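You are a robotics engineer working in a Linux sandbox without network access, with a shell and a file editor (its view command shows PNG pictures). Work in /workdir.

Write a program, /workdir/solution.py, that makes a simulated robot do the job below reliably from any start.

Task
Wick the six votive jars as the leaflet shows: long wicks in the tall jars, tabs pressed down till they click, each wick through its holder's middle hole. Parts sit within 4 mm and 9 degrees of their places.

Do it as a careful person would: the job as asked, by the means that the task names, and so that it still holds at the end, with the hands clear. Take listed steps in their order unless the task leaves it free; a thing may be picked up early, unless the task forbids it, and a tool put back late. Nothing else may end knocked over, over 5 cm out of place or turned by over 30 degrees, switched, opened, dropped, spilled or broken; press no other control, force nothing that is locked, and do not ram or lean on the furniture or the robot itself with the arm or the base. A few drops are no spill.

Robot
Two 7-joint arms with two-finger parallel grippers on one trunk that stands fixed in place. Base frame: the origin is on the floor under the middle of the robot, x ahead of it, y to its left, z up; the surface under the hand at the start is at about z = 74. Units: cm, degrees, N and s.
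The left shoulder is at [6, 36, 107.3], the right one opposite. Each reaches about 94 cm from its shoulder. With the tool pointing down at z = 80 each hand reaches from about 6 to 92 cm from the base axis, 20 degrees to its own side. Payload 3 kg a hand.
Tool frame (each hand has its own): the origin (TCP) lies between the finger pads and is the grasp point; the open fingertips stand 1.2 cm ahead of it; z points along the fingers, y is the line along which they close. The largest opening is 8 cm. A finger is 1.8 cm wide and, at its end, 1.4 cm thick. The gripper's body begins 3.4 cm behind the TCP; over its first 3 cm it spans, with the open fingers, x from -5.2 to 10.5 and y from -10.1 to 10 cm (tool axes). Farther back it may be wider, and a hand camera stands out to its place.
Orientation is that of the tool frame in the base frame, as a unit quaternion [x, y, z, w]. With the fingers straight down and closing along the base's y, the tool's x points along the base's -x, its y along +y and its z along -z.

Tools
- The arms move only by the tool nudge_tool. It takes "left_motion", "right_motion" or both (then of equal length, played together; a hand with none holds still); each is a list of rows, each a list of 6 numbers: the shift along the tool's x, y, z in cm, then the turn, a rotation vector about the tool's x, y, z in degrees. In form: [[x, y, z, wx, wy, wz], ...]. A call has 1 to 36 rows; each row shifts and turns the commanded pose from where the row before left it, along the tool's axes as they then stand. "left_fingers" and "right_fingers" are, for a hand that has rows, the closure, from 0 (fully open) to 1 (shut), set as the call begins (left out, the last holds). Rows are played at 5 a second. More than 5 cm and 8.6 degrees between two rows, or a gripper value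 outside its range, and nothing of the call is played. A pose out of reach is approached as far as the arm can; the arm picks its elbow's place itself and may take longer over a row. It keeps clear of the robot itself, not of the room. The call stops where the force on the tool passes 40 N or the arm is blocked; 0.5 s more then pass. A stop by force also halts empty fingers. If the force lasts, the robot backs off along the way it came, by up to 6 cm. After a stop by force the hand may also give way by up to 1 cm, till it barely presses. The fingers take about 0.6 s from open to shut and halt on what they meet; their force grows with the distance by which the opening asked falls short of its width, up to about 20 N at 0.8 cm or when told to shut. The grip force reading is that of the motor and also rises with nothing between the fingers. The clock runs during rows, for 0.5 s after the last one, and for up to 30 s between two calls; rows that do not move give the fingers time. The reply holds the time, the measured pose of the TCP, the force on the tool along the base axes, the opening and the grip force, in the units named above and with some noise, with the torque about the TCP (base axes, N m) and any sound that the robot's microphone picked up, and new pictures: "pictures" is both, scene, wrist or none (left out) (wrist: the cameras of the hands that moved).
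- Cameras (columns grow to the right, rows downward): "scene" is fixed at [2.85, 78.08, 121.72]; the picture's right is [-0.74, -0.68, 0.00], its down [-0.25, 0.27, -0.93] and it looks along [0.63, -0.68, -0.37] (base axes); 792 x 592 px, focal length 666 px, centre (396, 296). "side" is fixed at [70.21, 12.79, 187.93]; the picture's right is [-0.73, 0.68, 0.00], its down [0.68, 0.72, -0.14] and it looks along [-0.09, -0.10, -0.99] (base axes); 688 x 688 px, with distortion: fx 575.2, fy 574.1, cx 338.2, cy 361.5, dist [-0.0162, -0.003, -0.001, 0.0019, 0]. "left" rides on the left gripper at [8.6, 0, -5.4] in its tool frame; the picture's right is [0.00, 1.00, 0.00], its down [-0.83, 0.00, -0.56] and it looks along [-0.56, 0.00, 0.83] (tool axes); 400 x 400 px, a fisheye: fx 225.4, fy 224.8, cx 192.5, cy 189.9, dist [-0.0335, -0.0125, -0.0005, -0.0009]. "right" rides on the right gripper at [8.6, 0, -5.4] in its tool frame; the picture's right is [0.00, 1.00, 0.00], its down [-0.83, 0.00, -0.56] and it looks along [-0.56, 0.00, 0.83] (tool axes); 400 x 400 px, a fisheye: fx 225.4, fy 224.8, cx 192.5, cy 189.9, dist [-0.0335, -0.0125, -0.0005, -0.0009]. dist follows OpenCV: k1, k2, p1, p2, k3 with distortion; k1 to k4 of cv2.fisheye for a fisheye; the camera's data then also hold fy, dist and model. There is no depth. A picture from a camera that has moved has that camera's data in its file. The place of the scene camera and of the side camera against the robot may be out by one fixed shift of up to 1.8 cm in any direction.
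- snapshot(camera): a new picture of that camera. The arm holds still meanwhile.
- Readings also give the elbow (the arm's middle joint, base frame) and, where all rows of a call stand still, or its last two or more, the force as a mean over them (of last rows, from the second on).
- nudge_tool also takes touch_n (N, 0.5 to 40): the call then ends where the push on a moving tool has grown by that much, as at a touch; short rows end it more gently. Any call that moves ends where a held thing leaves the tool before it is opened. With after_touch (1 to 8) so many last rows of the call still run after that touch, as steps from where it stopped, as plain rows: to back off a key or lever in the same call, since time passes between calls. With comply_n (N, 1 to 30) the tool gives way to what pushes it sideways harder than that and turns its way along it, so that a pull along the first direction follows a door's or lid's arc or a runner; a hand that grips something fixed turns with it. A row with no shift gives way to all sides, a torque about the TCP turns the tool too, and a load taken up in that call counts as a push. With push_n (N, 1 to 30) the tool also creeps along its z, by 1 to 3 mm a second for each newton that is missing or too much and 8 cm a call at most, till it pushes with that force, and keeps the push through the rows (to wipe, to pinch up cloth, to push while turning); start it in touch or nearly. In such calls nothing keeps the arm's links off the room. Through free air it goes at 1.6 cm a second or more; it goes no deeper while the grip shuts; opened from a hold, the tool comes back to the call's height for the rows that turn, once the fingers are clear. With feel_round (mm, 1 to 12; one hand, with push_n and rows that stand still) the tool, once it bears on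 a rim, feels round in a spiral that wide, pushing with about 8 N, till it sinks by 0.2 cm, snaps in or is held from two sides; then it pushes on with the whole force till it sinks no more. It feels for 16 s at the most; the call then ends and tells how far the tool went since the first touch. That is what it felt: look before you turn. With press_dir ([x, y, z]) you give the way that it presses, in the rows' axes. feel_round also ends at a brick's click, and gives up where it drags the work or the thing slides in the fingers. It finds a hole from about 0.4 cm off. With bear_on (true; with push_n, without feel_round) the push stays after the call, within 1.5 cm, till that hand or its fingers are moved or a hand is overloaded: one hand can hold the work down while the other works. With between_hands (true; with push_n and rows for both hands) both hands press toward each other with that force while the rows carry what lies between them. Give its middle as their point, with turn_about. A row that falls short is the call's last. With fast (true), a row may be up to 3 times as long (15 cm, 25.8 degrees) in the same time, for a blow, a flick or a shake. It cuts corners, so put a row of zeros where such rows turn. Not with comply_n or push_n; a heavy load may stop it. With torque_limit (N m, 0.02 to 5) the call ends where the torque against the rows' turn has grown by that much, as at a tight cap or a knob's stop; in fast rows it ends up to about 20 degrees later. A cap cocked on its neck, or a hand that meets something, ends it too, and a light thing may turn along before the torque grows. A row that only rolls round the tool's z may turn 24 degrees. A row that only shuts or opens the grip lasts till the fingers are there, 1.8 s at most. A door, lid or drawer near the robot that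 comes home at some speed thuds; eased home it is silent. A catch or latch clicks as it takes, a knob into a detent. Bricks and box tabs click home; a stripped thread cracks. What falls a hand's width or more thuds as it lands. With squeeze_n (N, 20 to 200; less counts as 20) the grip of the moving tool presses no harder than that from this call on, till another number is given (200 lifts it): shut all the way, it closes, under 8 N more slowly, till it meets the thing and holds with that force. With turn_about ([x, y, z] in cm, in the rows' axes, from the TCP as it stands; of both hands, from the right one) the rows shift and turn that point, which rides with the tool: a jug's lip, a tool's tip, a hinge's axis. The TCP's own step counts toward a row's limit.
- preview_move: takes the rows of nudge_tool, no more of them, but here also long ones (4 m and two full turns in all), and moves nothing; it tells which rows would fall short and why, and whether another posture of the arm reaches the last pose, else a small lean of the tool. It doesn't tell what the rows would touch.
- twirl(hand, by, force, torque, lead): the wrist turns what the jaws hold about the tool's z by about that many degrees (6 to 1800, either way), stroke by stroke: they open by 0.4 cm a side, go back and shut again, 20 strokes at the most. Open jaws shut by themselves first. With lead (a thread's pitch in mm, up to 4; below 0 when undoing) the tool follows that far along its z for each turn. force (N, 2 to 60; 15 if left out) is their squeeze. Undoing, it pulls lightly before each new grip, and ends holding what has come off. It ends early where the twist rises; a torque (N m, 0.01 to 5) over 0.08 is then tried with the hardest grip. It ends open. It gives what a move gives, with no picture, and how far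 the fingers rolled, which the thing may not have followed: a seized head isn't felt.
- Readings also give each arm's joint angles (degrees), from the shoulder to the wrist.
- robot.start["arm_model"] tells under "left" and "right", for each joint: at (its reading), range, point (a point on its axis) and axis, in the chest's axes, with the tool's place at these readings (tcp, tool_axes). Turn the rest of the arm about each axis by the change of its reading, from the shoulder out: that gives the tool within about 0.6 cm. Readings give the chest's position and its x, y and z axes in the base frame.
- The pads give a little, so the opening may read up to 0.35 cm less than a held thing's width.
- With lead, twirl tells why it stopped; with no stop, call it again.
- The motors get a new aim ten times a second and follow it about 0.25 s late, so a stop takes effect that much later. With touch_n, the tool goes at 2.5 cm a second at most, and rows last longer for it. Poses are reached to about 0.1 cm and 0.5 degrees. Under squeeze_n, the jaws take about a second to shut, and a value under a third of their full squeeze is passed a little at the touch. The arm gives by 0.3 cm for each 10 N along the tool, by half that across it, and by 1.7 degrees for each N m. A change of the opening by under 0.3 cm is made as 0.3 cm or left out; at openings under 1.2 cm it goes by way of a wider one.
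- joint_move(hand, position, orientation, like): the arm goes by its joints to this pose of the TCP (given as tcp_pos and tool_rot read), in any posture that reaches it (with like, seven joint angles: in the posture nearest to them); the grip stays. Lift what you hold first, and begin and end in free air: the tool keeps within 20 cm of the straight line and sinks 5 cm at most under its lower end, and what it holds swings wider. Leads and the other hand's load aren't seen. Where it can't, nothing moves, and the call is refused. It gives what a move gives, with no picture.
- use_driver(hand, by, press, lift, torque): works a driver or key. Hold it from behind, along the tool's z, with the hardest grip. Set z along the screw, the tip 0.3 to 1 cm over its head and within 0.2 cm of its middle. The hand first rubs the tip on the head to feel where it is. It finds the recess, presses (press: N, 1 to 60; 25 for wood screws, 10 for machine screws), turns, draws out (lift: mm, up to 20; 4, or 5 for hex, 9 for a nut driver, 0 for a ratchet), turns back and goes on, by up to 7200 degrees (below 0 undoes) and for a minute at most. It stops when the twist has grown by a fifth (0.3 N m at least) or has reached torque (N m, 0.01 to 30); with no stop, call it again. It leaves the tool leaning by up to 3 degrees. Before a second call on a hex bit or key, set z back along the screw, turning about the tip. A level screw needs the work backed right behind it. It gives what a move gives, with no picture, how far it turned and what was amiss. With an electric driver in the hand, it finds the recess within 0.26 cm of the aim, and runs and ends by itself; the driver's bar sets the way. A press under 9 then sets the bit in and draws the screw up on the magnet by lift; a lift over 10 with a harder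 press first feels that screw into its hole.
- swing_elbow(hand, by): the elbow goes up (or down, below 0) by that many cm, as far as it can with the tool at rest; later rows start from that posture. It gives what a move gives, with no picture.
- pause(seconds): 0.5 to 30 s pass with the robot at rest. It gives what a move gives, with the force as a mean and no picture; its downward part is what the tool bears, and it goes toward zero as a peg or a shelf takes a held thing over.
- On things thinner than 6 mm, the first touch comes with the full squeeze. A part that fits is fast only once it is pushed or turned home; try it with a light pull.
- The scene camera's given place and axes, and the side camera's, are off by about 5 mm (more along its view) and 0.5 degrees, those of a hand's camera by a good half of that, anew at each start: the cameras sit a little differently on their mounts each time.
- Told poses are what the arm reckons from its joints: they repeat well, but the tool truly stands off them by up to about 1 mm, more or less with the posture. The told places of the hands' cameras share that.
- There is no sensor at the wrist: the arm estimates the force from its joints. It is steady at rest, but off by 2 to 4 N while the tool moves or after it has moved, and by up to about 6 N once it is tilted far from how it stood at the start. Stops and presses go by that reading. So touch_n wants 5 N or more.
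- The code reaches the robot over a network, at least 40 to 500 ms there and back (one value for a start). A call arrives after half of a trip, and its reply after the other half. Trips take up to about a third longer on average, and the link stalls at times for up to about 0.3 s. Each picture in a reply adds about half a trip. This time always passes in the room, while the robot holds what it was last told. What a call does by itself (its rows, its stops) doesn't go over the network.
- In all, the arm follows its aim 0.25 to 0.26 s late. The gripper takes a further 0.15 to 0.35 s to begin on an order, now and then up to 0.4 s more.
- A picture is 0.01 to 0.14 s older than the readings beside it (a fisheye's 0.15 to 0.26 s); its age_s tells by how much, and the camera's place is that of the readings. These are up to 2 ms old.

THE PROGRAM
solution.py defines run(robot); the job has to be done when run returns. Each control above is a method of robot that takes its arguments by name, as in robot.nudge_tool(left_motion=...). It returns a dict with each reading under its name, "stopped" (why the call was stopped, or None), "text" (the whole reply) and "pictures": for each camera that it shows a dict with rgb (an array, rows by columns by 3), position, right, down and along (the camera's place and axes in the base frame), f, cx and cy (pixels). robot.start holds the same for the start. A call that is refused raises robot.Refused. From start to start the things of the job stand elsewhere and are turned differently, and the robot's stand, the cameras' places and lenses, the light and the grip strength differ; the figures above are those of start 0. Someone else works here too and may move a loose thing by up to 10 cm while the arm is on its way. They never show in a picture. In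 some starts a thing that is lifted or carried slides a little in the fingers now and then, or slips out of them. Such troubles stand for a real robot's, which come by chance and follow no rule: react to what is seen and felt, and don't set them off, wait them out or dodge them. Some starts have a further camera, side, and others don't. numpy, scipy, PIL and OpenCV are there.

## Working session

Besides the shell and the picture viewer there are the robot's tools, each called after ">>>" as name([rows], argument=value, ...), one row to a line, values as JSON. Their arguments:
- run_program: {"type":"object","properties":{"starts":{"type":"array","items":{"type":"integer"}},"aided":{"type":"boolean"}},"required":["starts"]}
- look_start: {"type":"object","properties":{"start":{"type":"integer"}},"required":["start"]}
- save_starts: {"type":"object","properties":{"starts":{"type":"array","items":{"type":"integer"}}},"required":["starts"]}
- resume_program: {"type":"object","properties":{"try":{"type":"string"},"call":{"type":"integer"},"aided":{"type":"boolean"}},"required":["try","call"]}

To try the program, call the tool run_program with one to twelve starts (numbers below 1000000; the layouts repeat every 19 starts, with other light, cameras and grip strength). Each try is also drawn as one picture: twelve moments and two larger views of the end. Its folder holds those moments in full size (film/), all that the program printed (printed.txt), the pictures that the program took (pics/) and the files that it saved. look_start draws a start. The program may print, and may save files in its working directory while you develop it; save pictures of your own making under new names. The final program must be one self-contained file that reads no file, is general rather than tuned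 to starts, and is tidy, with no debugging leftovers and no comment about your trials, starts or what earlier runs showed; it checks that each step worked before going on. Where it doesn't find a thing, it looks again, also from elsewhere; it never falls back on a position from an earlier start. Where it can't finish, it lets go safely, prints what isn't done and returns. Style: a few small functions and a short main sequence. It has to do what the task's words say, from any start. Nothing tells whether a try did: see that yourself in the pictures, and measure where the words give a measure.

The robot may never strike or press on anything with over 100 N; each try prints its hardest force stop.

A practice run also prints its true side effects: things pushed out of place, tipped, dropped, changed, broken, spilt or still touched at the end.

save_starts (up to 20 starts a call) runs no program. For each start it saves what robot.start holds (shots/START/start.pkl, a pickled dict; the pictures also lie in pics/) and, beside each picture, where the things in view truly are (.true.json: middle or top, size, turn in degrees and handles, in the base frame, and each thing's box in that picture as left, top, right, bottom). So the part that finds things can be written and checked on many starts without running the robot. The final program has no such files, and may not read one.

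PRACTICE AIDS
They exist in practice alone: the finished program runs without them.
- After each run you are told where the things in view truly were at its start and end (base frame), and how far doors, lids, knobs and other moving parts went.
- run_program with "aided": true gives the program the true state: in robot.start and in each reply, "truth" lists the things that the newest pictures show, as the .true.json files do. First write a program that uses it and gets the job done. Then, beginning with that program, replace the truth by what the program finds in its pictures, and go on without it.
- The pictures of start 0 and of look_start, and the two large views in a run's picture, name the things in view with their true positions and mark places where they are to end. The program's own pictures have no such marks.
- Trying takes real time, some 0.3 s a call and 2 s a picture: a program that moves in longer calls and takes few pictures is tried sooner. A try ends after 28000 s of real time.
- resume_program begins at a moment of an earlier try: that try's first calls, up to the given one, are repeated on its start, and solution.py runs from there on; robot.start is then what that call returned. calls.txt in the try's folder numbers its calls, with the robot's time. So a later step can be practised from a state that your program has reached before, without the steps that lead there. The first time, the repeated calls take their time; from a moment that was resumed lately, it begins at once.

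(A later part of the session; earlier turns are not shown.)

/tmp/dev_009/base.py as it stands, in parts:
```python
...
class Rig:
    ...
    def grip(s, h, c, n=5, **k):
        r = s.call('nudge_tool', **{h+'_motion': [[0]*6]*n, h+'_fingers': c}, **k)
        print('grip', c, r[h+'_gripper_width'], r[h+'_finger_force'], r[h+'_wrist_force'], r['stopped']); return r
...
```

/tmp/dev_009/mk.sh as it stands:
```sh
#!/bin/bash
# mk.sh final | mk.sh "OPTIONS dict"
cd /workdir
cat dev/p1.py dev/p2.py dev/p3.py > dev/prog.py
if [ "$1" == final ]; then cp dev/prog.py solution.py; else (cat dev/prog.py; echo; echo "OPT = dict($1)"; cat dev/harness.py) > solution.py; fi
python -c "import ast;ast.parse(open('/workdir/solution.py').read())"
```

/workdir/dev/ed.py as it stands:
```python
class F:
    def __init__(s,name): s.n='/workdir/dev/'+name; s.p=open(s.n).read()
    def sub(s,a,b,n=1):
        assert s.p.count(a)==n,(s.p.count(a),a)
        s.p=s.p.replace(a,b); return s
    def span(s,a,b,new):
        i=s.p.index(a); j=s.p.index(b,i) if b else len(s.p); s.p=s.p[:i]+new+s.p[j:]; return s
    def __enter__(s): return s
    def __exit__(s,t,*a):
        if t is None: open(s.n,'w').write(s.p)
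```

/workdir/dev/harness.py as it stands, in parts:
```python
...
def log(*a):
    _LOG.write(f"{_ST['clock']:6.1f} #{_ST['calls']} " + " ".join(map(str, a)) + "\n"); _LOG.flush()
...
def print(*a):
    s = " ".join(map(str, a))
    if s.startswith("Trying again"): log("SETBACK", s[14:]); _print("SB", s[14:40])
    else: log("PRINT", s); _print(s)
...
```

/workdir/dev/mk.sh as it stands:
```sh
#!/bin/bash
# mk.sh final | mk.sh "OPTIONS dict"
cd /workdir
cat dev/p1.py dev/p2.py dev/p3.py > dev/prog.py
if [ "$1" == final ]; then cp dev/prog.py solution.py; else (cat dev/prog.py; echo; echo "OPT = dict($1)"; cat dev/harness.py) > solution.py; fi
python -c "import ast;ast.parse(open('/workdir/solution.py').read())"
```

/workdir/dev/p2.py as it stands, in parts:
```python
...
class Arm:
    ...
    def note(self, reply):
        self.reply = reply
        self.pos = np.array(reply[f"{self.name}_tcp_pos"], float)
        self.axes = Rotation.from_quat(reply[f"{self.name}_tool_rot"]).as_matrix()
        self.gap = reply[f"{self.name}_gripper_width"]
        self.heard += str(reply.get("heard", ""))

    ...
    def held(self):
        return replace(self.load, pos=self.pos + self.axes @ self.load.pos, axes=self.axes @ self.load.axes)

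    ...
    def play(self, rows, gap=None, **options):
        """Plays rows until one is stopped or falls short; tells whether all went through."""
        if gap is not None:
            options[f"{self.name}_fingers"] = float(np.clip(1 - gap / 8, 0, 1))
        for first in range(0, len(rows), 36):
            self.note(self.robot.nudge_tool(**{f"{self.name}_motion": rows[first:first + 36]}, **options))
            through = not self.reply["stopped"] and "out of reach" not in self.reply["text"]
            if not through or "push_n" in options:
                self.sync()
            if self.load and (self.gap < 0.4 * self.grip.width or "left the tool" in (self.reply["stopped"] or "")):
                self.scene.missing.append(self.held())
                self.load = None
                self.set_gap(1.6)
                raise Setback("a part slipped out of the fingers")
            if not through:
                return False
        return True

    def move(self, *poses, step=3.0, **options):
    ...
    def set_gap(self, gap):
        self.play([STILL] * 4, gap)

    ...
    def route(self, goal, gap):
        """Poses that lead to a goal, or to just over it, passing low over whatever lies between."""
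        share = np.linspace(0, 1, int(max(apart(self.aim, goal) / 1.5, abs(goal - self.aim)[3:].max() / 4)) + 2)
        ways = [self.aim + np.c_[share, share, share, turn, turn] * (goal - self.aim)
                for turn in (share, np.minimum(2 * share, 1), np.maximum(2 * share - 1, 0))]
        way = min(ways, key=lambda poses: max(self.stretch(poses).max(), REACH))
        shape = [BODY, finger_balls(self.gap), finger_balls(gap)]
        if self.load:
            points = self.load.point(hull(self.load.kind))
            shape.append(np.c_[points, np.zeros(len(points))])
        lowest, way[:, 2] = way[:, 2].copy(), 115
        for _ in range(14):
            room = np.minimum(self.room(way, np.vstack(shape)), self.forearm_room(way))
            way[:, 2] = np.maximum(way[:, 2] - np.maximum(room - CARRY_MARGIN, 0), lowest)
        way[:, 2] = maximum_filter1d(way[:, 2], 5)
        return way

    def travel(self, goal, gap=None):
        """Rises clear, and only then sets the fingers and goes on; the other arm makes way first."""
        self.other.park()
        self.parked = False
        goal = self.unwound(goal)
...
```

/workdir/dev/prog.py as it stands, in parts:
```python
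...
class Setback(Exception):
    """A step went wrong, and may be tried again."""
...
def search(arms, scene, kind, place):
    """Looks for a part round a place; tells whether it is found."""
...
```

View /tmp/v.png

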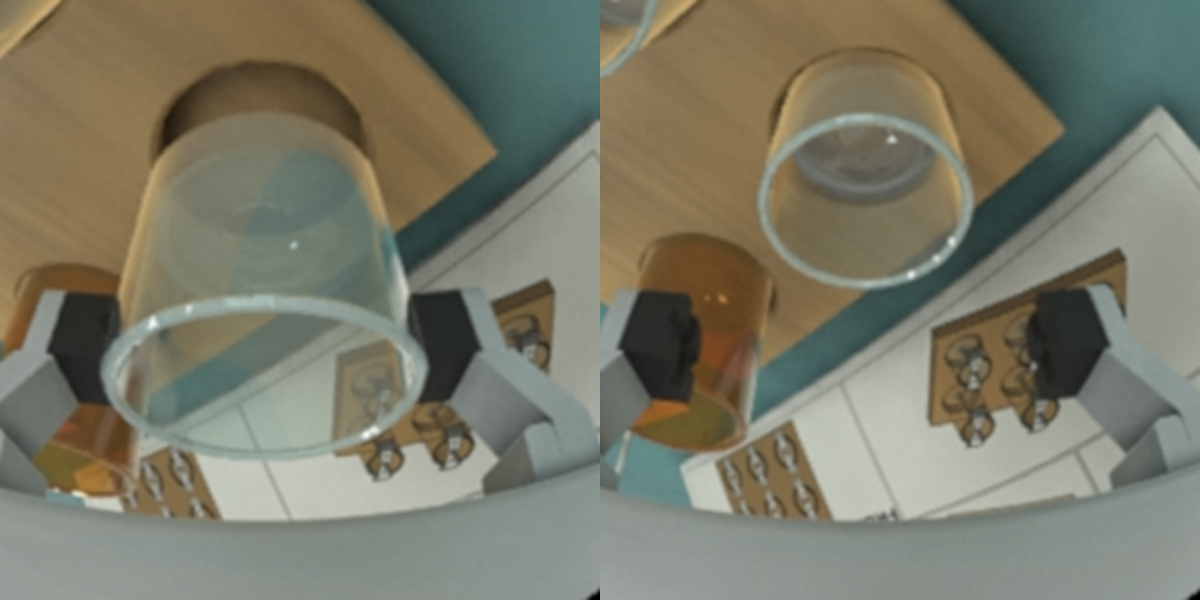

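```bash
cd /workdir; ls runs | cut -c1-3 | uniq -c | tr '\n' ' '; echo; python - <<'E'
import re,glob,numpy as np
n=0
for f in sorted(glob.glob('runs/0*/log.txt')):
    if f[5:8]<'006': continue
    for l in open(f):
        m=re.search(r'load <(\w+ jar) \[(.*?)\] y\S+ l(\d+) .*?err \[(.*?)\]( tilt\d+)?> -> <\w+ jar \[(.*?)\] y\S+ l(\d+).*?err \[(.*?)\]',l)
        if not m: continue
        n+=1
        e0=np.array(m[4].split(),float); e1=np.array(m[8].split(),float); t=int(m[5][5:]) if m[5] else 0
        if np.hypot(*e0[:2])>0.33 or abs(e0[2])>0.2 or abs(t-int(m[3]))>2 or m[2]!=m[6]:
            print(f[5:17],l[:6],m[1][:5],'l',m[3],'->',m[7],'true',t,e0,e1 if m[2]!=m[6] else '')
print(n)
E
```

```text
      1 002       1 003       4 004       8 005       2 006       1 007       1 008      12 009      12 010      12 011      12 012      12 013      12 014 
008_start0/l  159.7 tall  l 0 -> 0 true 0 [-0.07  0.01  0.02] [0.   0.07 0.02]
008_start0/l  191.6 tall  l 0 -> 0 true 0 [-0.02  0.09 -0.06] [ 0.04  0.13 -0.06]
008_start0/l  225.3 tall  l 0 -> 0 true 0 [-0.01  0.06 -0.02] [-0.04  0.2  -0.02]
008_start0/l  256.4 short l 0 -> 0 true 0 [-0.02  0.07 -0.02] [ 0.04  0.1  -0.02]
008_start0/l  288.8 short l 0 -> 0 true 0 [-0.03  0.02 -0.05] [ 0.07  0.02 -0.05]
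008_start0/l  320.4 short l 0 -> 0 true 0 [0.01 0.04 0.04] [0.06 0.02 0.04]
009_start8/l  409.5 short l 1 -> 5 true 6 [ 0.14 -0.08 -0.01] [-0.08 -0.02  0.03]
011_start19/  253.5 tall  l 90 -> 91 true 88 [ 0.23 -0.06  0.12] [-0.36  0.08  0.01]
011_start19/  286.4 tall  l 0 -> 0 true 1 [ 0.03 -0.06 -0.24] 
011_start24/  853.8 tall  l 1 -> 6 true 15 [-0.57  0.39 -0.25] [-0.91  0.54  0.22]
011_start24/  860.1 tall  l 1 -> 2 true 8 [-0.9   0.5   0.35] [-0.66  0.3   0.19]
011_start24/  869.1 tall  l 1 -> 2 true 6 [-0.64 -0.07  0.13] [-0.62 -0.05  0.15]
011_start28/  262.5 tall  l 0 -> 0 true 1 [-0.07  0.15  0.22] 
012_start35/  313.9 short l 0 -> 0 true 0 [-0.06  0.04  0.  ] [-0.02 -0.1   0.13]
014_start51/  277.4 short l 0 -> 0 true 0 [-0.27  0.29  0.1 ] 
014_start54/  278.7 short l 0 -> 0 true 0 [-0.2   0.11 -0.02] [-0.29  0.01  0.11]
014_start56/  292.8 short l 0 -> 0 true 0 [  1.82 -10.79   1.96] 
014_start56/  375.5 short l 0 -> 3 true 0 [-0.04  0.11 -0.04] [ 0.2  -0.3  -0.06]
436
```

```bash
cd /workdir/dev; python - <<'E'
from ed import F
with F('p2.py') as f:
    f.sub('''        self.gap = reply[f"{self.name}_gripper_width"]
''','''        self.gap, self.squeeze = reply[f"{self.name}_gripper_width"], reply[f"{self.name}_finger_force"]
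''')
    f.sub('''            if self.load and (self.gap < 0.4 * self.grip.width or "left the tool" in (self.reply["stopped"] or "")):
                self.scene.missing.append(self.held())
                self.load = None
                self.set_gap(1.6)
                raise Setback("a part slipped out of the fingers")
            if not through:
                return False
        return True
''','''            if self.load:
                self.check_hold()
            if not through:
                return False
        return True

    def check_hold(self):
        """Notes a part that has left the fingers as missing, and opens them lest they pinch something else."""
        if self.gap < 0.4 * self.grip.width or self.squeeze < 5 or "left the tool" in (self.reply["stopped"] or ""):
            self.scene.missing.append(self.held())
            self.load = None
            self.set_gap(max(self.gap, 1.6))
            raise Setback("a part slipped out of the fingers")
''')
E
grep -n "finger_force\|gripper_width" fake.py | head; cd ..; dev/mk.sh "calls=800,wall=2400"
```

```text
31:        for m in s.pos: d.update({m+'_tcp_pos':s.pos[m],m+'_tool_rot':R.from_matrix(s.ax[m]).as_quat(),m+'_gripper_width':s.gap[m],m+'_joint angles':[0]*7})
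```

>>> run_program(starts=[46,49,50,51,52,56,61,62,63,64,65,66], aided=true)

```text
start 46: the program ran to its end; ended at 695 s after 382 calls; force stops 0; side effects: none; picture: runs/015_start46/film.png
truly, at the start (base frame, cm): pouring board middle [55.7, 21.5, 75.1], turned -92.0 degrees; tall votive jar middle [38.9, 18.5, 77.9], turned -20.0 degrees; small wick holder middle [47.3, 1.5, 76.5], turned -13.0 degrees; tall votive jar middle [56.9, 45.9, 77.9], turned 111.0 degrees; small wick holder middle [46.3, -2.7, 76.5], turned -13.0 degrees; tall votive jar middle [73.4, 61.7, 77.9], turned -52.0 degrees; small wick holder middle [45.3, -6.9, 76.5], turned -13.0 degrees; short votive jar middle [50.9, 57.9, 76.7], turned 65.0 degrees; small wick holder middle [44.3, -11.1, 76.5], turned -13.0 degrees; short votive jar middle [40.7, 42.5, 76.7], turned 48.0 degrees; small wick holder middle [43.3, -15.3, 76.5], turned -13.0 degrees; short votive jar middle [40.3, 58.1, 76.7], turned 174.0 degrees; small wick holder middle [42.3, -19.5, 76.5], turned -13.0 degrees; long wick middle [64.2, -6.9, 79.7], turned 76.0 degrees; long wick middle [63.3, -10.8, 79.7], turned 76.0 degrees; long wick middle [62.3, -14.7, 79.7], turned 76.0 degrees
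truly, at the end (base frame, cm): pouring board middle [55.7, 21.5, 75.1], turned -92.0 degrees; tall votive jar middle [60.2, 11.3, 78.9], turned -20.0 degrees; small wick holder middle [50.2, 11.7, 80.1], turned -2.0 degrees; tall votive jar middle [60.6, 21.4, 78.9], turned 86.0 degrees; small wick holder middle [61.0, 31.3, 82.5], turned -2.0 degrees; tall votive jar middle [60.9, 31.4, 78.9], turned -67.0 degrees; small wick holder middle [50.9, 31.6, 80.1], turned -3.0 degrees; short votive jar middle [50.5, 21.6, 77.7], turned 19.0 degrees; small wick holder middle [60.5, 21.4, 82.5], turned -2.0 degrees; short votive jar middle [50.2, 11.7, 77.7], turned 2.0 degrees; small wick holder middle [50.5, 21.6, 80.1], turned -2.0 degrees; short votive jar middle [51.0, 31.7, 77.7], turned 143.0 degrees; small wick holder middle [60.2, 11.3, 82.5], turned -2.0 degrees; long wick middle [60.9, 31.4, 80.5], turned 107.0 degrees; long wick middle [60.6, 21.4, 80.5], turned 93.0 degrees; long wick middle [60.2, 11.3, 80.5], turned 87.0 degrees
SB a part slipped out of the 
All six jars are wicked.
VERDICT 0 bad; calls 382 clock 695

start 49: the program ran to its end; ended at 1122 s after 469 calls; force stops 0; side effects: none; picture: runs/015_start49/film.png
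truly, at the start (base frame, cm): pouring board middle [58.9, 19.7, 75.1], turned -94.0 degrees; tall votive jar middle [47.2, 43.8, 77.9], turned 159.0 degrees; small wick holder middle [51.1, -1.7, 76.5], turned -3.0 degrees; tall votive jar middle [78.7, 53.1, 77.9], turned -56.0 degrees; small wick holder middle [50.9, -6.0, 76.5], turned -3.0 degrees; tall votive jar middle [49.2, 66.6, 77.9], turned -46.0 degrees; small wick holder middle [50.6, -10.3, 76.5], turned -3.0 degrees; short votive jar middle [73.1, 63.2, 76.7], turned 21.0 degrees; small wick holder middle [50.3, -14.6, 76.5], turned -3.0 degrees; short votive jar middle [61.6, 68.1, 76.7], turned -123.0 degrees; small wick holder middle [50.1, -18.9, 76.5], turned -3.0 degrees; short votive jar middle [55.5, 53.5, 76.7], turned 32.0 degrees; small wick holder middle [49.8, -23.2, 76.5], turned -3.0 degrees; long wick middle [70.5, -6.8, 79.7], turned 79.0 degrees; long wick middle [69.7, -10.7, 79.7], turned 79.0 degrees; long wick middle [68.9, -14.7, 79.7], turned 79.0 degrees
truly, at the end (base frame, cm): pouring board middle [58.6, 19.6, 75.1], turned -95.0 degrees; tall votive jar middle [62.6, 9.1, 78.9], turned 114.0 degrees; small wick holder middle [53.5, 20.0, 80.1], turned -6.0 degrees; tall votive jar middle [64.7, 18.4, 78.7], turned -118.0 degrees; small wick holder middle [64.5, 29.1, 82.5], turned -6.0 degrees; tall votive jar middle [64.5, 29.2, 78.9], turned -76.0 degrees; small wick holder middle [54.5, 29.9, 80.1], turned -6.0 degrees; short votive jar middle [53.5, 20.0, 77.7], turned -11.0 degrees; small wick holder middle [68.5, 16.6, 79.4], turned -99.0 degrees; short votive jar middle [54.5, 29.9, 77.7], turned -154.0 degrees; small wick holder middle [52.7, 10.0, 80.1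], turned 175.0 degrees; short votive jar middle [52.7, 10.0, 77.7], turned -14.0 degrees; small wick holder middle [59.7, 21.4, 76.7], turned 75.0 degrees; long wick middle [64.5, 29.2, 80.5], turned 98.0 degrees; long wick middle [66.0, 17.8, 79.0], turned 62.0 degrees; long wick middle [62.6, 9.1, 80.5], turned 95.0 degrees
SB a holder isn't where it wa
SB the fingers didn't get hol
Not fitted: ['holder', 'holder']
VERDICT 4 bad; calls 469 clock 1122

start 50: the program ran to its end; ended at 639 s after 363 calls; force stops 0; side effects: none; picture: runs/015_start50/film.png
truly, at the start (base frame, cm): pouring board middle [62.9, 26.0, 75.1], turned 5.0 degrees; tall votive jar middle [74.6, 44.4, 77.9], turned 101.0 degrees; small wick holder middle [58.7, 7.2, 76.5], turned -17.0 degrees; tall votive jar middle [65.2, 54.5, 77.9], turned -16.0 degrees; small wick holder middle [57.5, 3.1, 76.5], turned -17.0 degrees; tall votive jar middle [59.1, 67.4, 77.9], turned 1.0 degrees; small wick holder middle [56.2, -1.1, 76.5], turned -17.0 degrees; short votive jar middle [62.4, 75.5, 76.7], turned 76.0 degrees; small wick holder middle [55.0, -5.2, 76.5], turned -17.0 degrees; short votive jar middle [74.8, 66.7, 76.7], turned 72.0 degrees; small wick holder middle [53.7, -9.3, 76.5], turned -17.0 degrees; short votive jar middle [51.7, 77.5, 76.7], turned 41.0 degrees; small wick holder middle [52.5, -13.4, 76.5], turned -17.0 degrees; long wick middle [74.7, 6.0, 79.7], turned 86.0 degrees; long wick middle [74.4, 2.0, 79.7], turned 86.0 degrees; long wick middle [74.1, -2.0, 79.7], turned 86.0 degrees
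truly, at the end (base frame, cm): pouring board middle [62.9, 26.0, 75.1], turned 5.0 degrees; tall votive jar middle [53.3, 20.0, 78.9], turned 87.0 degrees; small wick holder middle [72.2, 31.9, 80.1], turned -85.0 degrees; tall votive jar middle [63.3, 21.0, 78.9], turned -46.0 degrees; small wick holder middle [62.3, 30.9, 80.1], turned -85.0 degrees; tall votive jar middle [73.2, 22.0, 78.9], turned -44.0 degrees; small wick holder middle [52.4, 30.0, 80.1], turned -85.0 degrees; short votive jar middle [62.3, 31.0, 77.7], turned 1.0 degrees; small wick holder middle [73.2, 22.0, 82.5], turned -85.0 degrees; short votive jar middle [52.4, 30.0, 77.7], turned 12.0 degrees; small wick holder middle [63.4, 21.0, 82.5], turned -85.0 degrees; short votive jar middle [72.3, 31.9, 77.7], turned 40.0 degrees; small wick holder middle [53.4, 20.1, 82.5], turned -86.0 degrees; long wick middle [53.3, 20.0, 80.5], turned 92.0 degrees; long wick middle [63.3, 21.0, 80.5], turned 100.0 degrees; long wick middle [73.2, 22.0, 80.5], turned 101.0 degrees
All six jars are wicked.
VERDICT 0 bad; calls 363 clock 639

start 51: the program ran to its end; ended at 966 s after 465 calls; force stops 0; side effects: none; picture: runs/015_start51/film.png
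truly, at the start (base frame, cm): pouring board middle [68.7, 21.6, 75.1], turned 6.0 degrees; tall votive jar middle [67.3, 51.1, 77.9], turned -178.0 degrees; small wick holder middle [59.3, -1.2, 76.5], turned 12.0 degrees; tall votive jar middle [84.1, 51.3, 77.9], turned 91.0 degrees; small wick holder middle [60.2, -5.4, 76.5], turned 12.0 degrees; tall votive jar middle [61.6, 42.3, 77.9], turned 53.0 degrees; small wick holder middle [61.1, -9.6, 76.5], turned 12.0 degrees; short votive jar middle [77.1, 70.7, 76.7], turned -64.0 degrees; small wick holder middle [62.0, -13.8, 76.5], turned 12.0 degrees; short votive jar middle [52.8, 52.4, 76.7], turned 47.0 degrees; small wick holder middle [62.9, -18.0, 76.5], turned 12.0 degrees; short votive jar middle [74.8, 41.4, 76.7], turned 88.0 degrees; small wick holder middle [63.9, -22.2, 76.5], turned 12.0 degrees; long wick middle [77.7, -5.7, 79.7], turned 102.0 degrees; long wick middle [78.6, -9.6, 79.7], turned 102.0 degrees; long wick middle [79.4, -13.5, 79.7], turned 102.0 degrees
truly, at the end (base frame, cm): pouring board middle [68.7, 21.5, 75.1], turned 6.0 degrees; tall votive jar middle [79.2, 17.7, 78.9], turned 152.0 degrees; small wick holder middle [78.0, 27.5, 80.1], turned -84.0 degrees; tall votive jar middle [69.4, 16.6, 78.9], turned 61.0 degrees; small wick holder middle [68.0, 26.3, 80.1], turned -83.0 degrees; tall votive jar middle [59.3, 15.4, 78.9], turned 39.0 degrees; small wick holder middle [58.3, 25.2, 80.1], turned -83.0 degrees; short votive jar middle [68.1, 26.4, 77.7], turned -135.0 degrees; small wick holder middle [79.1, 17.7, 82.5], turned -83.0 degrees; short votive jar middle [78.0, 27.6, 77.7], turned 78.0 degrees; small wick holder middle [69.3, 16.4, 82.5], turned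 -83.0 degrees; short votive jar middle [58.2, 25.3, 77.7], turned 43.0 degrees; small wick holder middle [59.3, 15.4, 82.5], turned 97.0 degrees; long wick middle [69.4, 16.6, 80.5], turned 116.0 degrees; long wick middle [59.3, 15.4, 80.5], turned 131.0 degrees; long wick middle [79.2, 17.7, 80.5], turned 95.0 degrees
SB a short jar has moved.
SB a part slipped out of the 
SB a short jar isn't where it
All six jars are wicked.
VERDICT 0 bad; calls 465 clock 966

start 52: the program ran to its end; ended at 915 s after 435 calls; force stops 0; side effects: none; picture: runs/015_start52/film.png
truly, at the start (base frame, cm): pouring board middle [56.6, 18.2, 75.1], turned 179.0 degrees; tall votive jar middle [47.9, 46.6, 77.9], turned 162.0 degrees; small wick holder middle [53.4, 2.6, 76.5], turned -17.0 degrees; tall votive jar middle [58.1, 61.1, 77.9], turned -30.0 degrees; small wick holder middle [52.2, -1.5, 76.5], turned -17.0 degrees; tall votive jar middle [60.9, 72.3, 77.9], turned -108.0 degrees; small wick holder middle [50.9, -5.6, 76.5], turned -17.0 degrees; short votive jar middle [51.0, 33.1, 76.7], turned 93.0 degrees; small wick holder middle [49.7, -9.7, 76.5], turned -17.0 degrees; short votive jar middle [65.5, 47.1, 76.7], turned 97.0 degrees; small wick holder middle [48.4, -13.8, 76.5], turned -17.0 degrees; short votive jar middle [45.7, 61.5, 76.7], turned 57.0 degrees; small wick holder middle [47.2, -17.9, 76.5], turned -17.0 degrees; long wick middle [77.8, 1.7, 79.7], turned 64.0 degrees; long wick middle [76.0, -1.9, 79.7], turned 64.0 degrees; long wick middle [74.3, -5.5, 79.7], turned 64.0 degrees
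truly, at the end (base frame, cm): pouring board middle [56.6, 18.2, 75.1], turned 179.0 degrees; tall votive jar middle [66.5, 13.1, 78.9], turned 132.0 degrees; small wick holder middle [46.5, 13.2, 82.5], turned -91.0 degrees; tall votive jar middle [46.4, 13.3, 78.9], turned -88.0 degrees; small wick holder middle [66.6, 23.1, 80.1], turned -91.0 degrees; tall votive jar middle [56.5, 13.2, 78.9], turned -154.0 degrees; small wick holder middle [56.6, 23.2, 80.1], turned -92.0 degrees; short votive jar middle [66.6, 23.2, 77.7], turned 47.0 degrees; small wick holder middle [46.6, 23.4, 80.1], turned -90.0 degrees; short votive jar middle [46.6, 23.3, 77.7], turned 37.0 degrees; small wick holder middle [66.4, 13.1, 82.5], turned -91.0 degrees; short votive jar middle [56.6, 23.3, 77.7], turned -19.0 degrees; small wick holder middle [56.4, 13.3, 82.5], turned -92.0 degrees; long wick middle [66.5, 13.1, 80.5], turned 67.0 degrees; long wick middle [46.4, 13.3, 80.5], turned 66.0 degrees; long wick middle [56.5, 13.2, 80.5], turned 72.0 degrees
All six jars are wicked.
VERDICT 0 bad; calls 435 clock 914

start 56: the program ran to its end; ended at 566 s after 301 calls; force stops 0; side effects: none; picture: runs/015_start56/film.png
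truly, at the start (base frame, cm): pouring board middle [62.8, 26.5, 75.1], turned -177.0 degrees; tall votive jar middle [80.4, 59.2, 77.9], turned 132.0 degrees; small wick holder middle [60.7, 8.6, 76.5], turned 3.0 degrees; tall votive jar middle [67.2, 81.2, 77.9], turned -167.0 degrees; small wick holder middle [60.9, 4.3, 76.5], turned 3.0 degrees; tall votive jar middle [87.4, 68.5, 77.9], turned -2.0 degrees; small wick holder middle [61.1, 0.0, 76.5], turned 3.0 degrees; short votive jar middle [69.9, 50.7, 76.7], turned -6.0 degrees; small wick holder middle [61.3, -4.3, 76.5], turned 3.0 degrees; short votive jar middle [51.4, 67.1, 76.7], turned -20.0 degrees; small wick holder middle [61.5, -8.6, 76.5], turned 3.0 degrees; short votive jar middle [52.2, 51.2, 76.7], turned -72.0 degrees; small wick holder middle [61.8, -12.9, 76.5], turned 3.0 degrees; long wick middle [75.6, 9.9, 79.7], turned 80.0 degrees; long wick middle [74.9, 5.9, 79.7], turned 80.0 degrees; long wick middle [74.3, 2.0, 79.7], turned 80.0 degrees
truly, at the end (base frame, cm): pouring board middle [62.8, 26.5, 75.1], turned -177.0 degrees; tall votive jar middle [53.0, 21.0, 78.9], turned 102.0 degrees; small wick holder middle [60.7, 8.6, 76.5], turned 3.0 degrees; tall votive jar middle [62.9, 21.5, 78.9], turned 148.0 degrees; small wick holder middle [60.9, 4.3, 76.5], turned 3.0 degrees; tall votive jar middle [72.9, 21.9, 78.9], turned -44.0 degrees; small wick holder middle [61.1, 0.0, 76.5], turned 3.0 degrees; short votive jar middle [62.4, 31.5, 77.7], turned -65.0 degrees; small wick holder middle [61.3, -4.3, 76.5], turned 3.0 degrees; short votive jar middle [72.5, 32.0, 77.7], turned -5.0 degrees; small wick holder middle [61.5, -8.6, 76.5], turned 3.0 degrees; short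 votive jar middle [52.5, 30.9, 77.7], turned -132.0 degrees; small wick holder middle [61.8, -12.9, 76.5], turned 3.0 degrees; long wick middle [53.0, 21.0, 80.5], turned 82.0 degrees; long wick middle [62.9, 21.5, 80.5], turned 85.0 degrees; long wick middle [72.9, 21.9, 80.5], turned 96.0 degrees
SB a part slipped out of the 
SB the arm was stopped on its
SB the arm was stopped on its
SB the arm was stopped on its
SB the arm was stopped on its
SB the arm was stopped on its
SB the arm was stopped on its
SB the arm was stopped on its
SB the arm was stopped on its
SB the arm was stopped on its
SB the arm was stopped on its
SB the arm was stopped on its
SB the arm was stopped on its
SB the arm was stopped on its
SB the arm was stopped on its
SB the arm was stopped on its
SB the arm was stopped on its
SB the arm was stopped on its
SB the arm was stopped on its
SB the arm was stopped on its
SB the arm was stopped on its
SB the arm was stopped on its
SB the arm was stopped on its
SB the arm was stopped on its
SB the arm was stopped on its
SB the arm was stopped on its
SB the arm was stopped on its
SB the arm was stopped on its
SB the arm was stopped on its
SB the arm was stopped on its
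SB the arm was stopped on its
Stopped: too much has gone wrong
Not fitted: ['holder', 'holder', 'holder', 'holder', 'holder', 'short wick', 'holder']
VERDICT 6 bad; calls 301 clock 566

start 61: the program ran to its end; ended at 691 s after 374 calls; force stops 0; side effects: none; picture: runs/015_start61/film.png
truly, at the start (base frame, cm): pouring board middle [64.1, 10.8, 75.1], turned -109.0 degrees; tall votive jar middle [70.0, 39.3, 77.9], turned 157.0 degrees; small wick holder middle [60.9, -13.0, 76.5], turned 18.0 degrees; tall votive jar middle [54.9, 52.9, 77.9], turned 115.0 degrees; small wick holder middle [62.2, -17.1, 76.5], turned 18.0 degrees; tall votive jar middle [72.2, 52.0, 77.9], turned 8.0 degrees; small wick holder middle [63.5, -21.2, 76.5], turned 18.0 degrees; short votive jar middle [81.8, 44.0, 76.7], turned 97.0 degrees; small wick holder middle [64.8, -25.3, 76.5], turned 18.0 degrees; short votive jar middle [83.5, 30.8, 76.7], turned 90.0 degrees; small wick holder middle [66.1, -29.4, 76.5], turned 18.0 degrees; short votive jar middle [57.2, 41.5, 76.7], turned -93.0 degrees; small wick holder middle [67.4, -33.5, 76.5], turned 18.0 degrees; long wick middle [78.9, -11.8, 79.7], turned 89.0 degrees; long wick middle [78.8, -15.8, 79.7], turned 89.0 degrees; long wick middle [78.8, -19.8, 79.7], turned 89.0 degrees
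truly, at the end (base frame, cm): pouring board middle [64.1, 10.8, 75.1], turned -109.0 degrees; tall votive jar middle [65.5, -0.3, 78.9], turned 127.0 degrees; small wick holder middle [62.8, 21.8, 80.1], turned -19.0 degrees; tall votive jar middle [72.1, 18.6, 78.9], turned 84.0 degrees; small wick holder middle [72.0, 18.6, 82.5], turned -19.0 degrees; tall votive jar middle [68.8, 9.1, 78.9], turned -22.0 degrees; small wick holder middle [59.3, 12.4, 80.1], turned -19.0 degrees; short votive jar middle [59.4, 12.3, 77.7], turned 82.0 degrees; small wick holder middle [68.7, 9.2, 82.5], turned -20.0 degrees; short votive jar middle [62.7, 21.9, 77.7], turned 74.0 degrees; small wick holder middle [56.1, 2.9, 80.1], turned -20.0 degrees; short votive jar middle [56.1, 2.9, 77.7], turned -123.0 degrees; small wick holder middle [65.5, -0.3, 82.5], turned -19.0 degrees; long wick middle [72.1, 18.6, 80.5], turned 102.0 degrees; long wick middle [68.8, 9.1, 80.5], turned 103.0 degrees; long wick middle [65.5, -0.3, 80.5], turned 102.0 degrees
All six jars are wicked.
VERDICT 0 bad; calls 374 clock 691

start 62: the program ran to its end; ended at 695 s after 371 calls; force stops 0; side effects: none; picture: runs/015_start62/film.png
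truly, at the start (base frame, cm): pouring board middle [53.9, 14.7, 75.1], turned 167.0 degrees; tall votive jar middle [62.6, 32.7, 77.9], turned 93.0 degrees; small wick holder middle [50.7, -10.8, 76.5], turned 4.0 degrees; tall votive jar middle [44.0, 66.2, 77.9], turned 17.0 degrees; small wick holder middle [51.0, -15.1, 76.5], turned 4.0 degrees; tall votive jar middle [45.8, 55.4, 77.9], turned -170.0 degrees; small wick holder middle [51.3, -19.4, 76.5], turned 4.0 degrees; short votive jar middle [47.2, 36.6, 76.7], turned 149.0 degrees; small wick holder middle [51.6, -23.7, 76.5], turned 4.0 degrees; short votive jar middle [64.0, 53.0, 76.7], turned 79.0 degrees; small wick holder middle [51.9, -27.9, 76.5], turned 4.0 degrees; short votive jar middle [54.8, 48.1, 76.7], turned -155.0 degrees; small wick holder middle [52.2, -32.2, 76.5], turned 4.0 degrees; long wick middle [63.0, -8.0, 79.7], turned 86.0 degrees; long wick middle [62.7, -12.0, 79.7], turned 86.0 degrees; long wick middle [62.5, -16.0, 79.7], turned 86.0 degrees
truly, at the end (base frame, cm): pouring board middle [53.9, 14.7, 75.1], turned 167.0 degrees; tall votive jar middle [62.5, 7.7, 78.9], turned 63.0 degrees; small wick holder middle [45.2, 21.7, 80.1], turned 78.0 degrees; tall votive jar middle [43.0, 11.9, 78.9], turned -43.0 degrees; small wick holder middle [55.1, 19.7, 80.1], turned 76.0 degrees; tall votive jar middle [52.7, 9.8, 78.9], turned 130.0 degrees; small wick holder middle [64.7, 17.2, 80.1], turned -102.0 degrees; short votive jar middle [64.7, 17.4, 77.7], turned 179.0 degrees; small wick holder middle [43.0, 11.8, 82.5], turned 78.0 degrees; short votive jar middle [45.2, 21.7, 77.7], turned 93.0 degrees; small wick holder middle [52.7, 9.8, 82.5], turned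 78.0 degrees; short votive jar middle [55.1, 19.6, 77.7], turned -141.0 degrees; small wick holder middle [62.5, 7.6, 82.5], turned 78.0 degrees; long wick middle [43.0, 11.9, 80.5], turned 99.0 degrees; long wick middle [52.7, 9.8, 80.5], turned 98.0 degrees; long wick middle [62.5, 7.7, 80.5], turned 99.0 degrees
All six jars are wicked.
VERDICT 0 bad; calls 371 clock 695

start 63: the program ran to its end; ended at 742 s after 367 calls; force stops 0; side effects: none; picture: runs/015_start63/film.png
truly, at the start (base frame, cm): pouring board middle [51.3, 13.6, 75.1], turned -98.0 degrees; tall votive jar middle [51.3, 36.7, 77.9], turned 35.0 degrees; small wick holder middle [36.2, -6.6, 76.5], turned -1.0 degrees; tall votive jar middle [62.4, 55.0, 77.9], turned -156.0 degrees; small wick holder middle [36.1, -10.9, 76.5], turned -1.0 degrees; tall votive jar middle [58.5, 67.3, 77.9], turned 169.0 degrees; small wick holder middle [36.0, -15.2, 76.5], turned -1.0 degrees; short votive jar middle [40.4, 46.8, 76.7], turned -60.0 degrees; small wick holder middle [36.0, -19.5, 76.5], turned -1.0 degrees; short votive jar middle [33.9, 26.3, 76.7], turned -107.0 degrees; small wick holder middle [35.9, -23.8, 76.5], turned -1.0 degrees; short votive jar middle [48.8, 57.5, 76.7], turned -138.0 degrees; small wick holder middle [35.9, -28.1, 76.5], turned -1.0 degrees; long wick middle [47.0, -7.0, 79.7], turned 97.0 degrees; long wick middle [47.5, -11.0, 79.7], turned 97.0 degrees; long wick middle [48.0, -15.0, 79.7], turned 97.0 degrees
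truly, at the end (base frame, cm): pouring board middle [51.3, 13.6, 75.1], turned -98.0 degrees; tall votive jar middle [54.9, 3.0, 78.9], turned 5.0 degrees; small wick holder middle [57.7, 22.8, 82.5], turned -8.0 degrees; tall votive jar middle [56.2, 12.9, 78.9], turned 177.0 degrees; small wick holder middle [47.6, 24.2, 80.1], turned -8.0 degrees; tall votive jar middle [57.7, 22.7, 78.9], turned 124.0 degrees; small wick holder middle [56.1, 12.9, 82.5], turned -9.0 degrees; short votive jar middle [46.4, 14.3, 77.7], turned -106.0 degrees; small wick holder middle [46.3, 14.3, 80.1], turned -9.0 degrees; short votive jar middle [44.8, 4.4, 77.7], turned -137.0 degrees; small wick holder middle [54.8, 3.1, 82.5], turned -8.0 degrees; short votive jar middle [47.7, 24.2, 77.7], turned 177.0 degrees; small wick holder middle [44.8, 4.5, 80.1], turned -8.0 degrees; long wick middle [57.7, 22.7, 80.5], turned 130.0 degrees; long wick middle [56.2, 12.9, 80.5], turned 122.0 degrees; long wick middle [54.9, 3.0, 80.5], turned 116.0 degrees
All six jars are wicked.
VERDICT 0 bad; calls 367 clock 742

start 64: the program ran to its end; ended at 2138 s after 594 calls; force stops 0; side effects: pour wick on the floor; pour holder on the floor; pour jar broken; picture: runs/015_start64/film.png
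truly, at the start (base frame, cm): pouring board middle [58.7, 11.8, 75.1], turned -12.0 degrees; tall votive jar middle [44.4, 47.9, 77.9], turned -49.0 degrees; small wick holder middle [47.9, -8.5, 76.5], turned 26.0 degrees; tall votive jar middle [84.0, 36.8, 77.9], turned -16.0 degrees; small wick holder middle [49.8, -12.4, 76.5], turned 26.0 degrees; tall votive jar middle [67.8, 47.3, 77.9], turned -8.0 degrees; small wick holder middle [51.6, -16.3, 76.5], turned 26.0 degrees; short votive jar middle [60.0, 33.6, 76.7], turned -27.0 degrees; small wick holder middle [53.5, -20.2, 76.5], turned 26.0 degrees; short votive jar middle [42.9, 60.9, 76.7], turned -8.0 degrees; small wick holder middle [55.3, -24.0, 76.5], turned 26.0 degrees; short votive jar middle [55.8, 48.1, 76.7], turned -102.0 degrees; small wick holder middle [57.2, -27.9, 76.5], turned 26.0 degrees; long wick middle [72.7, -9.4, 79.7], turned 78.0 degrees; long wick middle [71.8, -13.3, 79.7], turned 78.0 degrees; long wick middle [71.0, -17.2, 79.7], turned 78.0 degrees
truly, at the end (base frame, cm): pouring board middle [58.7, 11.8, 75.1], turned -12.0 degrees; tall votive jar middle [-1164.6, -500.9, -5996.1], turned -172.0 degrees; small wick holder middle [49.7, 18.6, 80.1], turned 77.0 degrees; tall votive jar middle [47.8, 8.9, 78.9], turned -30.0 degrees; small wick holder middle [69.5, 14.4, 80.1], turned 78.0 degrees; tall votive jar middle [67.5, 4.8, 78.9], turned -53.0 degrees; small wick holder middle [59.7, 16.5, 80.1], turned 77.0 degrees; short votive jar middle [69.5, 14.5, 77.7], turned 4.0 degrees; small wick holder middle [47.8, 8.8, 82.5], turned 78.0 degrees; short votive jar middle [49.9, 18.7, 77.7], turned -9.0 degrees; small wick holder middle [67.3, 4.8, 82.5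], turned 79.0 degrees; short votive jar middle [59.7, 16.6, 77.7], turned -86.0 degrees; small wick holder middle [35.6, -60.5, 1.0], turned -14.0 degrees; long wick middle [47.8, 8.9, 80.5], turned 103.0 degrees; long wick middle [36.0, -58.8, 5.2], turned 76.0 degrees; long wick middle [67.5, 4.8, 80.5], turned 96.0 degrees
CRASH , line 1610, in call
    if _ST["calls"] > OPT.get("calls", 900) or _time.time() - _ST["t0"] > OPT.get("wall", 2100): raise KeyboardInterrupt("cap")
                                                                                                 ^^^^^^^^^^^^^^^^^^^^^^^^^^^^^^
KeyboardInterrupt: cap

VERDICT 3 bad; calls 595 clock 2138

start 65: the program ran to its end; ended at 2098 s after 627 calls; force stops 0; side effects: none; picture: runs/015_start65/film.png
truly, at the start (base frame, cm): pouring board middle [55.7, 21.4, 75.1], turned -92.0 degrees; tall votive jar middle [39.0, 18.5, 77.9], turned -20.0 degrees; small wick holder middle [47.3, 1.4, 76.5], turned -13.0 degrees; tall votive jar middle [56.9, 45.9, 77.9], turned 111.0 degrees; small wick holder middle [46.3, -2.7, 76.5], turned -13.0 degrees; tall votive jar middle [73.5, 61.7, 77.9], turned -52.0 degrees; small wick holder middle [45.3, -6.9, 76.5], turned -13.0 degrees; short votive jar middle [50.9, 57.8, 76.7], turned 65.0 degrees; small wick holder middle [44.3, -11.1, 76.5], turned -13.0 degrees; short votive jar middle [40.7, 42.5, 76.7], turned 48.0 degrees; small wick holder middle [43.3, -15.3, 76.5], turned -13.0 degrees; short votive jar middle [40.3, 58.1, 76.7], turned 174.0 degrees; small wick holder middle [42.3, -19.5, 76.5], turned -13.0 degrees; long wick middle [64.2, -6.9, 79.7], turned 76.0 degrees; long wick middle [63.3, -10.8, 79.7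], turned 76.0 degrees; long wick middle [62.3, -14.7, 79.7], turned 76.0 degrees
truly, at the end (base frame, cm): pouring board middle [55.7, 21.4, 75.1], turned -92.0 degrees; tall votive jar middle [60.4, 11.2, 78.9], turned -22.0 degrees; small wick holder middle [50.3, 11.6, 80.1], turned -3.0 degrees; tall votive jar middle [60.3, 17.0, 80.1], turned 79.0 degrees; small wick holder middle [61.2, 31.4, 82.5], turned -3.0 degrees; tall votive jar middle [61.1, 31.4, 78.9], turned -69.0 degrees; small wick holder middle [50.8, 31.5, 80.1], turned -3.0 degrees; short votive jar middle [50.7, 21.5, 77.7], turned 21.0 degrees; small wick holder middle [60.2, 17.0, 83.7], turned -12.0 degrees; short votive jar middle [50.3, 11.5, 77.7], turned 3.0 degrees; small wick holder middle [50.6, 21.5, 80.1], turned -3.0 degrees; short votive jar middle [50.9, 31.6, 77.7], turned 143.0 degrees; small wick holder middle [60.4, 11.2, 82.5], turned -2.0 degrees; long wick middle [61.1, 31.4, 80.5], turned 107.0 degrees; long wick middle [60.3, 17.0, 81.7], turned 91.0 degrees; long wick middle [60.4, 11.2, 80.5], turned 86.0 degrees
Not fitted: ['holder']
VERDICT 3 bad; calls 627 clock 2098

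start 66: the program ran to its end; ended at 1396 s after 489 calls; force stops 0; side effects: none; picture: runs/015_start66/film.png
truly, at the start (base frame, cm): pouring board middle [57.8, 23.4, 75.1], turned -163.0 degrees; tall votive jar middle [42.7, 43.8, 77.9], turned 176.0 degrees; small wick holder middle [48.7, -2.0, 76.5], turned 27.0 degrees; tall votive jar middle [72.9, 46.4, 77.9], turned 102.0 degrees; small wick holder middle [50.7, -5.8, 76.5], turned 27.0 degrees; tall votive jar middle [53.4, 50.2, 77.9], turned 25.0 degrees; small wick holder middle [52.6, -9.7, 76.5], turned 27.0 degrees; short votive jar middle [45.0, 52.2, 76.7], turned -87.0 degrees; small wick holder middle [54.6, -13.5, 76.5], turned 27.0 degrees; short votive jar middle [46.5, 64.4, 76.7], turned -47.0 degrees; small wick holder middle [56.5, -17.3, 76.5], turned 27.0 degrees; short votive jar middle [67.8, 75.5, 76.7], turned -142.0 degrees; small wick holder middle [58.5, -21.2, 76.5], turned 27.0 degrees; long wick middle [68.7, 4.2, 79.7], turned 107.0 degrees; long wick middle [69.9, 0.4, 79.7], turned 107.0 degrees; long wick middle [71.0, -3.5, 79.7], turned 107.0 degrees
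truly, at the end (base frame, cm): pouring board middle [57.8, 23.4, 75.1], turned -163.0 degrees; tall votive jar middle [49.5, 15.7, 78.9], turned 130.0 degrees; small wick holder middle [49.5, 15.8, 82.5], turned -74.0 degrees; tall votive jar middle [59.1, 18.5, 78.9], turned 87.0 degrees; small wick holder middle [65.7, 30.9, 80.1], turned -74.0 degrees; tall votive jar middle [68.7, 21.4, 78.9], turned -4.0 degrees; small wick holder middle [56.1, 28.0, 80.1], turned -74.0 degrees; short votive jar middle [46.7, 25.2, 77.7], turned -132.0 degrees; small wick holder middle [46.8, 25.3, 80.1], turned 107.0 degrees; short votive jar middle [56.3, 28.1, 77.7], turned -112.0 degrees; small wick holder middle [68.6, 21.3, 82.5], turned -74.0 degrees; short votive jar middle [65.8, 31.0, 77.7], turned 158.0 degrees; small wick holder middle [59.2, 18.4, 82.5], turned 106.0 degrees; long wick middle [49.5, 15.7, 80.5], turned 109.0 degrees; long wick middle [59.1, 18.5, 80.5], turned 123.0 degrees; long wick middle [68.7, 21.4, 80.5], turned 122.0 degrees
SB a part slipped out of the 
SB a holder isn't where it wa
SB the fingers didn't get hol
All six jars are wicked.
VERDICT 0 bad; calls 489 clock 1396
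```

```bash
cd /workdir; for r in 64 65; do echo == $r; grep -n "DONE\|SETBACK\|truth has\|!! " runs/015_start$r/log.txt | grep -v "stops so far" | tail -22 | cut -c1-170; done
```

```text
== 64
100: 235.1 #113 DONE seat_jar
112: 260.2 #131 DONE seat_jar
124: 285.6 #148 DONE seat_jar
133: 321.8 #164    !! ['heard: snap'] stopped in row 8 (right hand): the force on the tool changed by as much as was asked; the 
135: 323.6 #165 DONE press_wick
145: 347.3 #180    !! ['heard: snap'] stopped in row 8 (right hand): the force on the tool changed by as much as was asked; the 
147: 349.1 #181 DONE press_wick
156: 368.1 #193    !! ['heard: snap'] stopped in row 8 (right hand): the force on the tool changed by as much as was asked; the 
158: 369.8 #194 DONE press_wick
167: 393.0 #208    !! ['heard: snap'] stopped in row 8 (right hand): the force on the tool changed by as much as was asked; the 
169: 394.6 #209 DONE press_wick
178: 419.8 #223    !! ['heard: snap'] stopped in row 8 (right hand): the force on the tool changed by as much as was asked; the 
180: 422.0 #224 DONE press_wick
189: 446.1 #238    !! ['heard: snap'] stopped in row 8 (right hand): the force on the tool changed by as much as was asked; the 
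191: 447.9 #239 DONE press_wick
205: 476.6 #258 DONE thread_holder
219: 526.6 #281 DONE thread_holder
233: 568.5 #302 DONE thread_holder
247: 597.2 #321 DONE thread_holder
261: 626.0 #340 DONE thread_holder
275: 656.5 #359 DONE thread_holder
313: 831.1 #395    !! ['heard: crash, thud, thud'] 
== 65
88: 203.9 #98 DONE seat_jar
100: 227.7 #115 DONE seat_jar
112: 252.2 #132 DONE seat_jar
124: 275.7 #149 DONE seat_jar
134: 300.3 #163    !! ['heard: snap'] 
136: 302.9 #164 DONE press_wick
145: 328.2 #178    !! ['heard: snap'] stopped in row 7 (left hand): the force on the tool changed by as much as was asked; the c
147: 329.8 #179 DONE press_wick
156: 352.8 #193    !! ['heard: snap'] stopped in row 7 (left hand): the force on the tool changed by as much as was asked; the c
158: 354.6 #194 DONE press_wick
167: 378.1 #208    !! ['heard: snap'] stopped in row 6 (left hand): the force on the tool changed by as much as was asked; the c
169: 379.7 #209 DONE press_wick
178: 412.1 #224    !! ['heard: snap'] stopped in row 8 (right hand): the force on the tool changed by as much as was asked; the 
180: 413.9 #225 DONE press_wick
189: 437.3 #239    !! ['heard: snap'] stopped in row 8 (right hand): the force on the tool changed by as much as was asked; the 
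191: 439.1 #240 DONE press_wick
205: 486.8 #263 DONE thread_holder
219: 516.0 #282 DONE thread_holder
233: 544.0 #299 DONE thread_holder
247: 574.6 #318 DONE thread_holder
261: 603.8 #337 DONE thread_holder
275: 628.8 #356 DONE thread_holder
```

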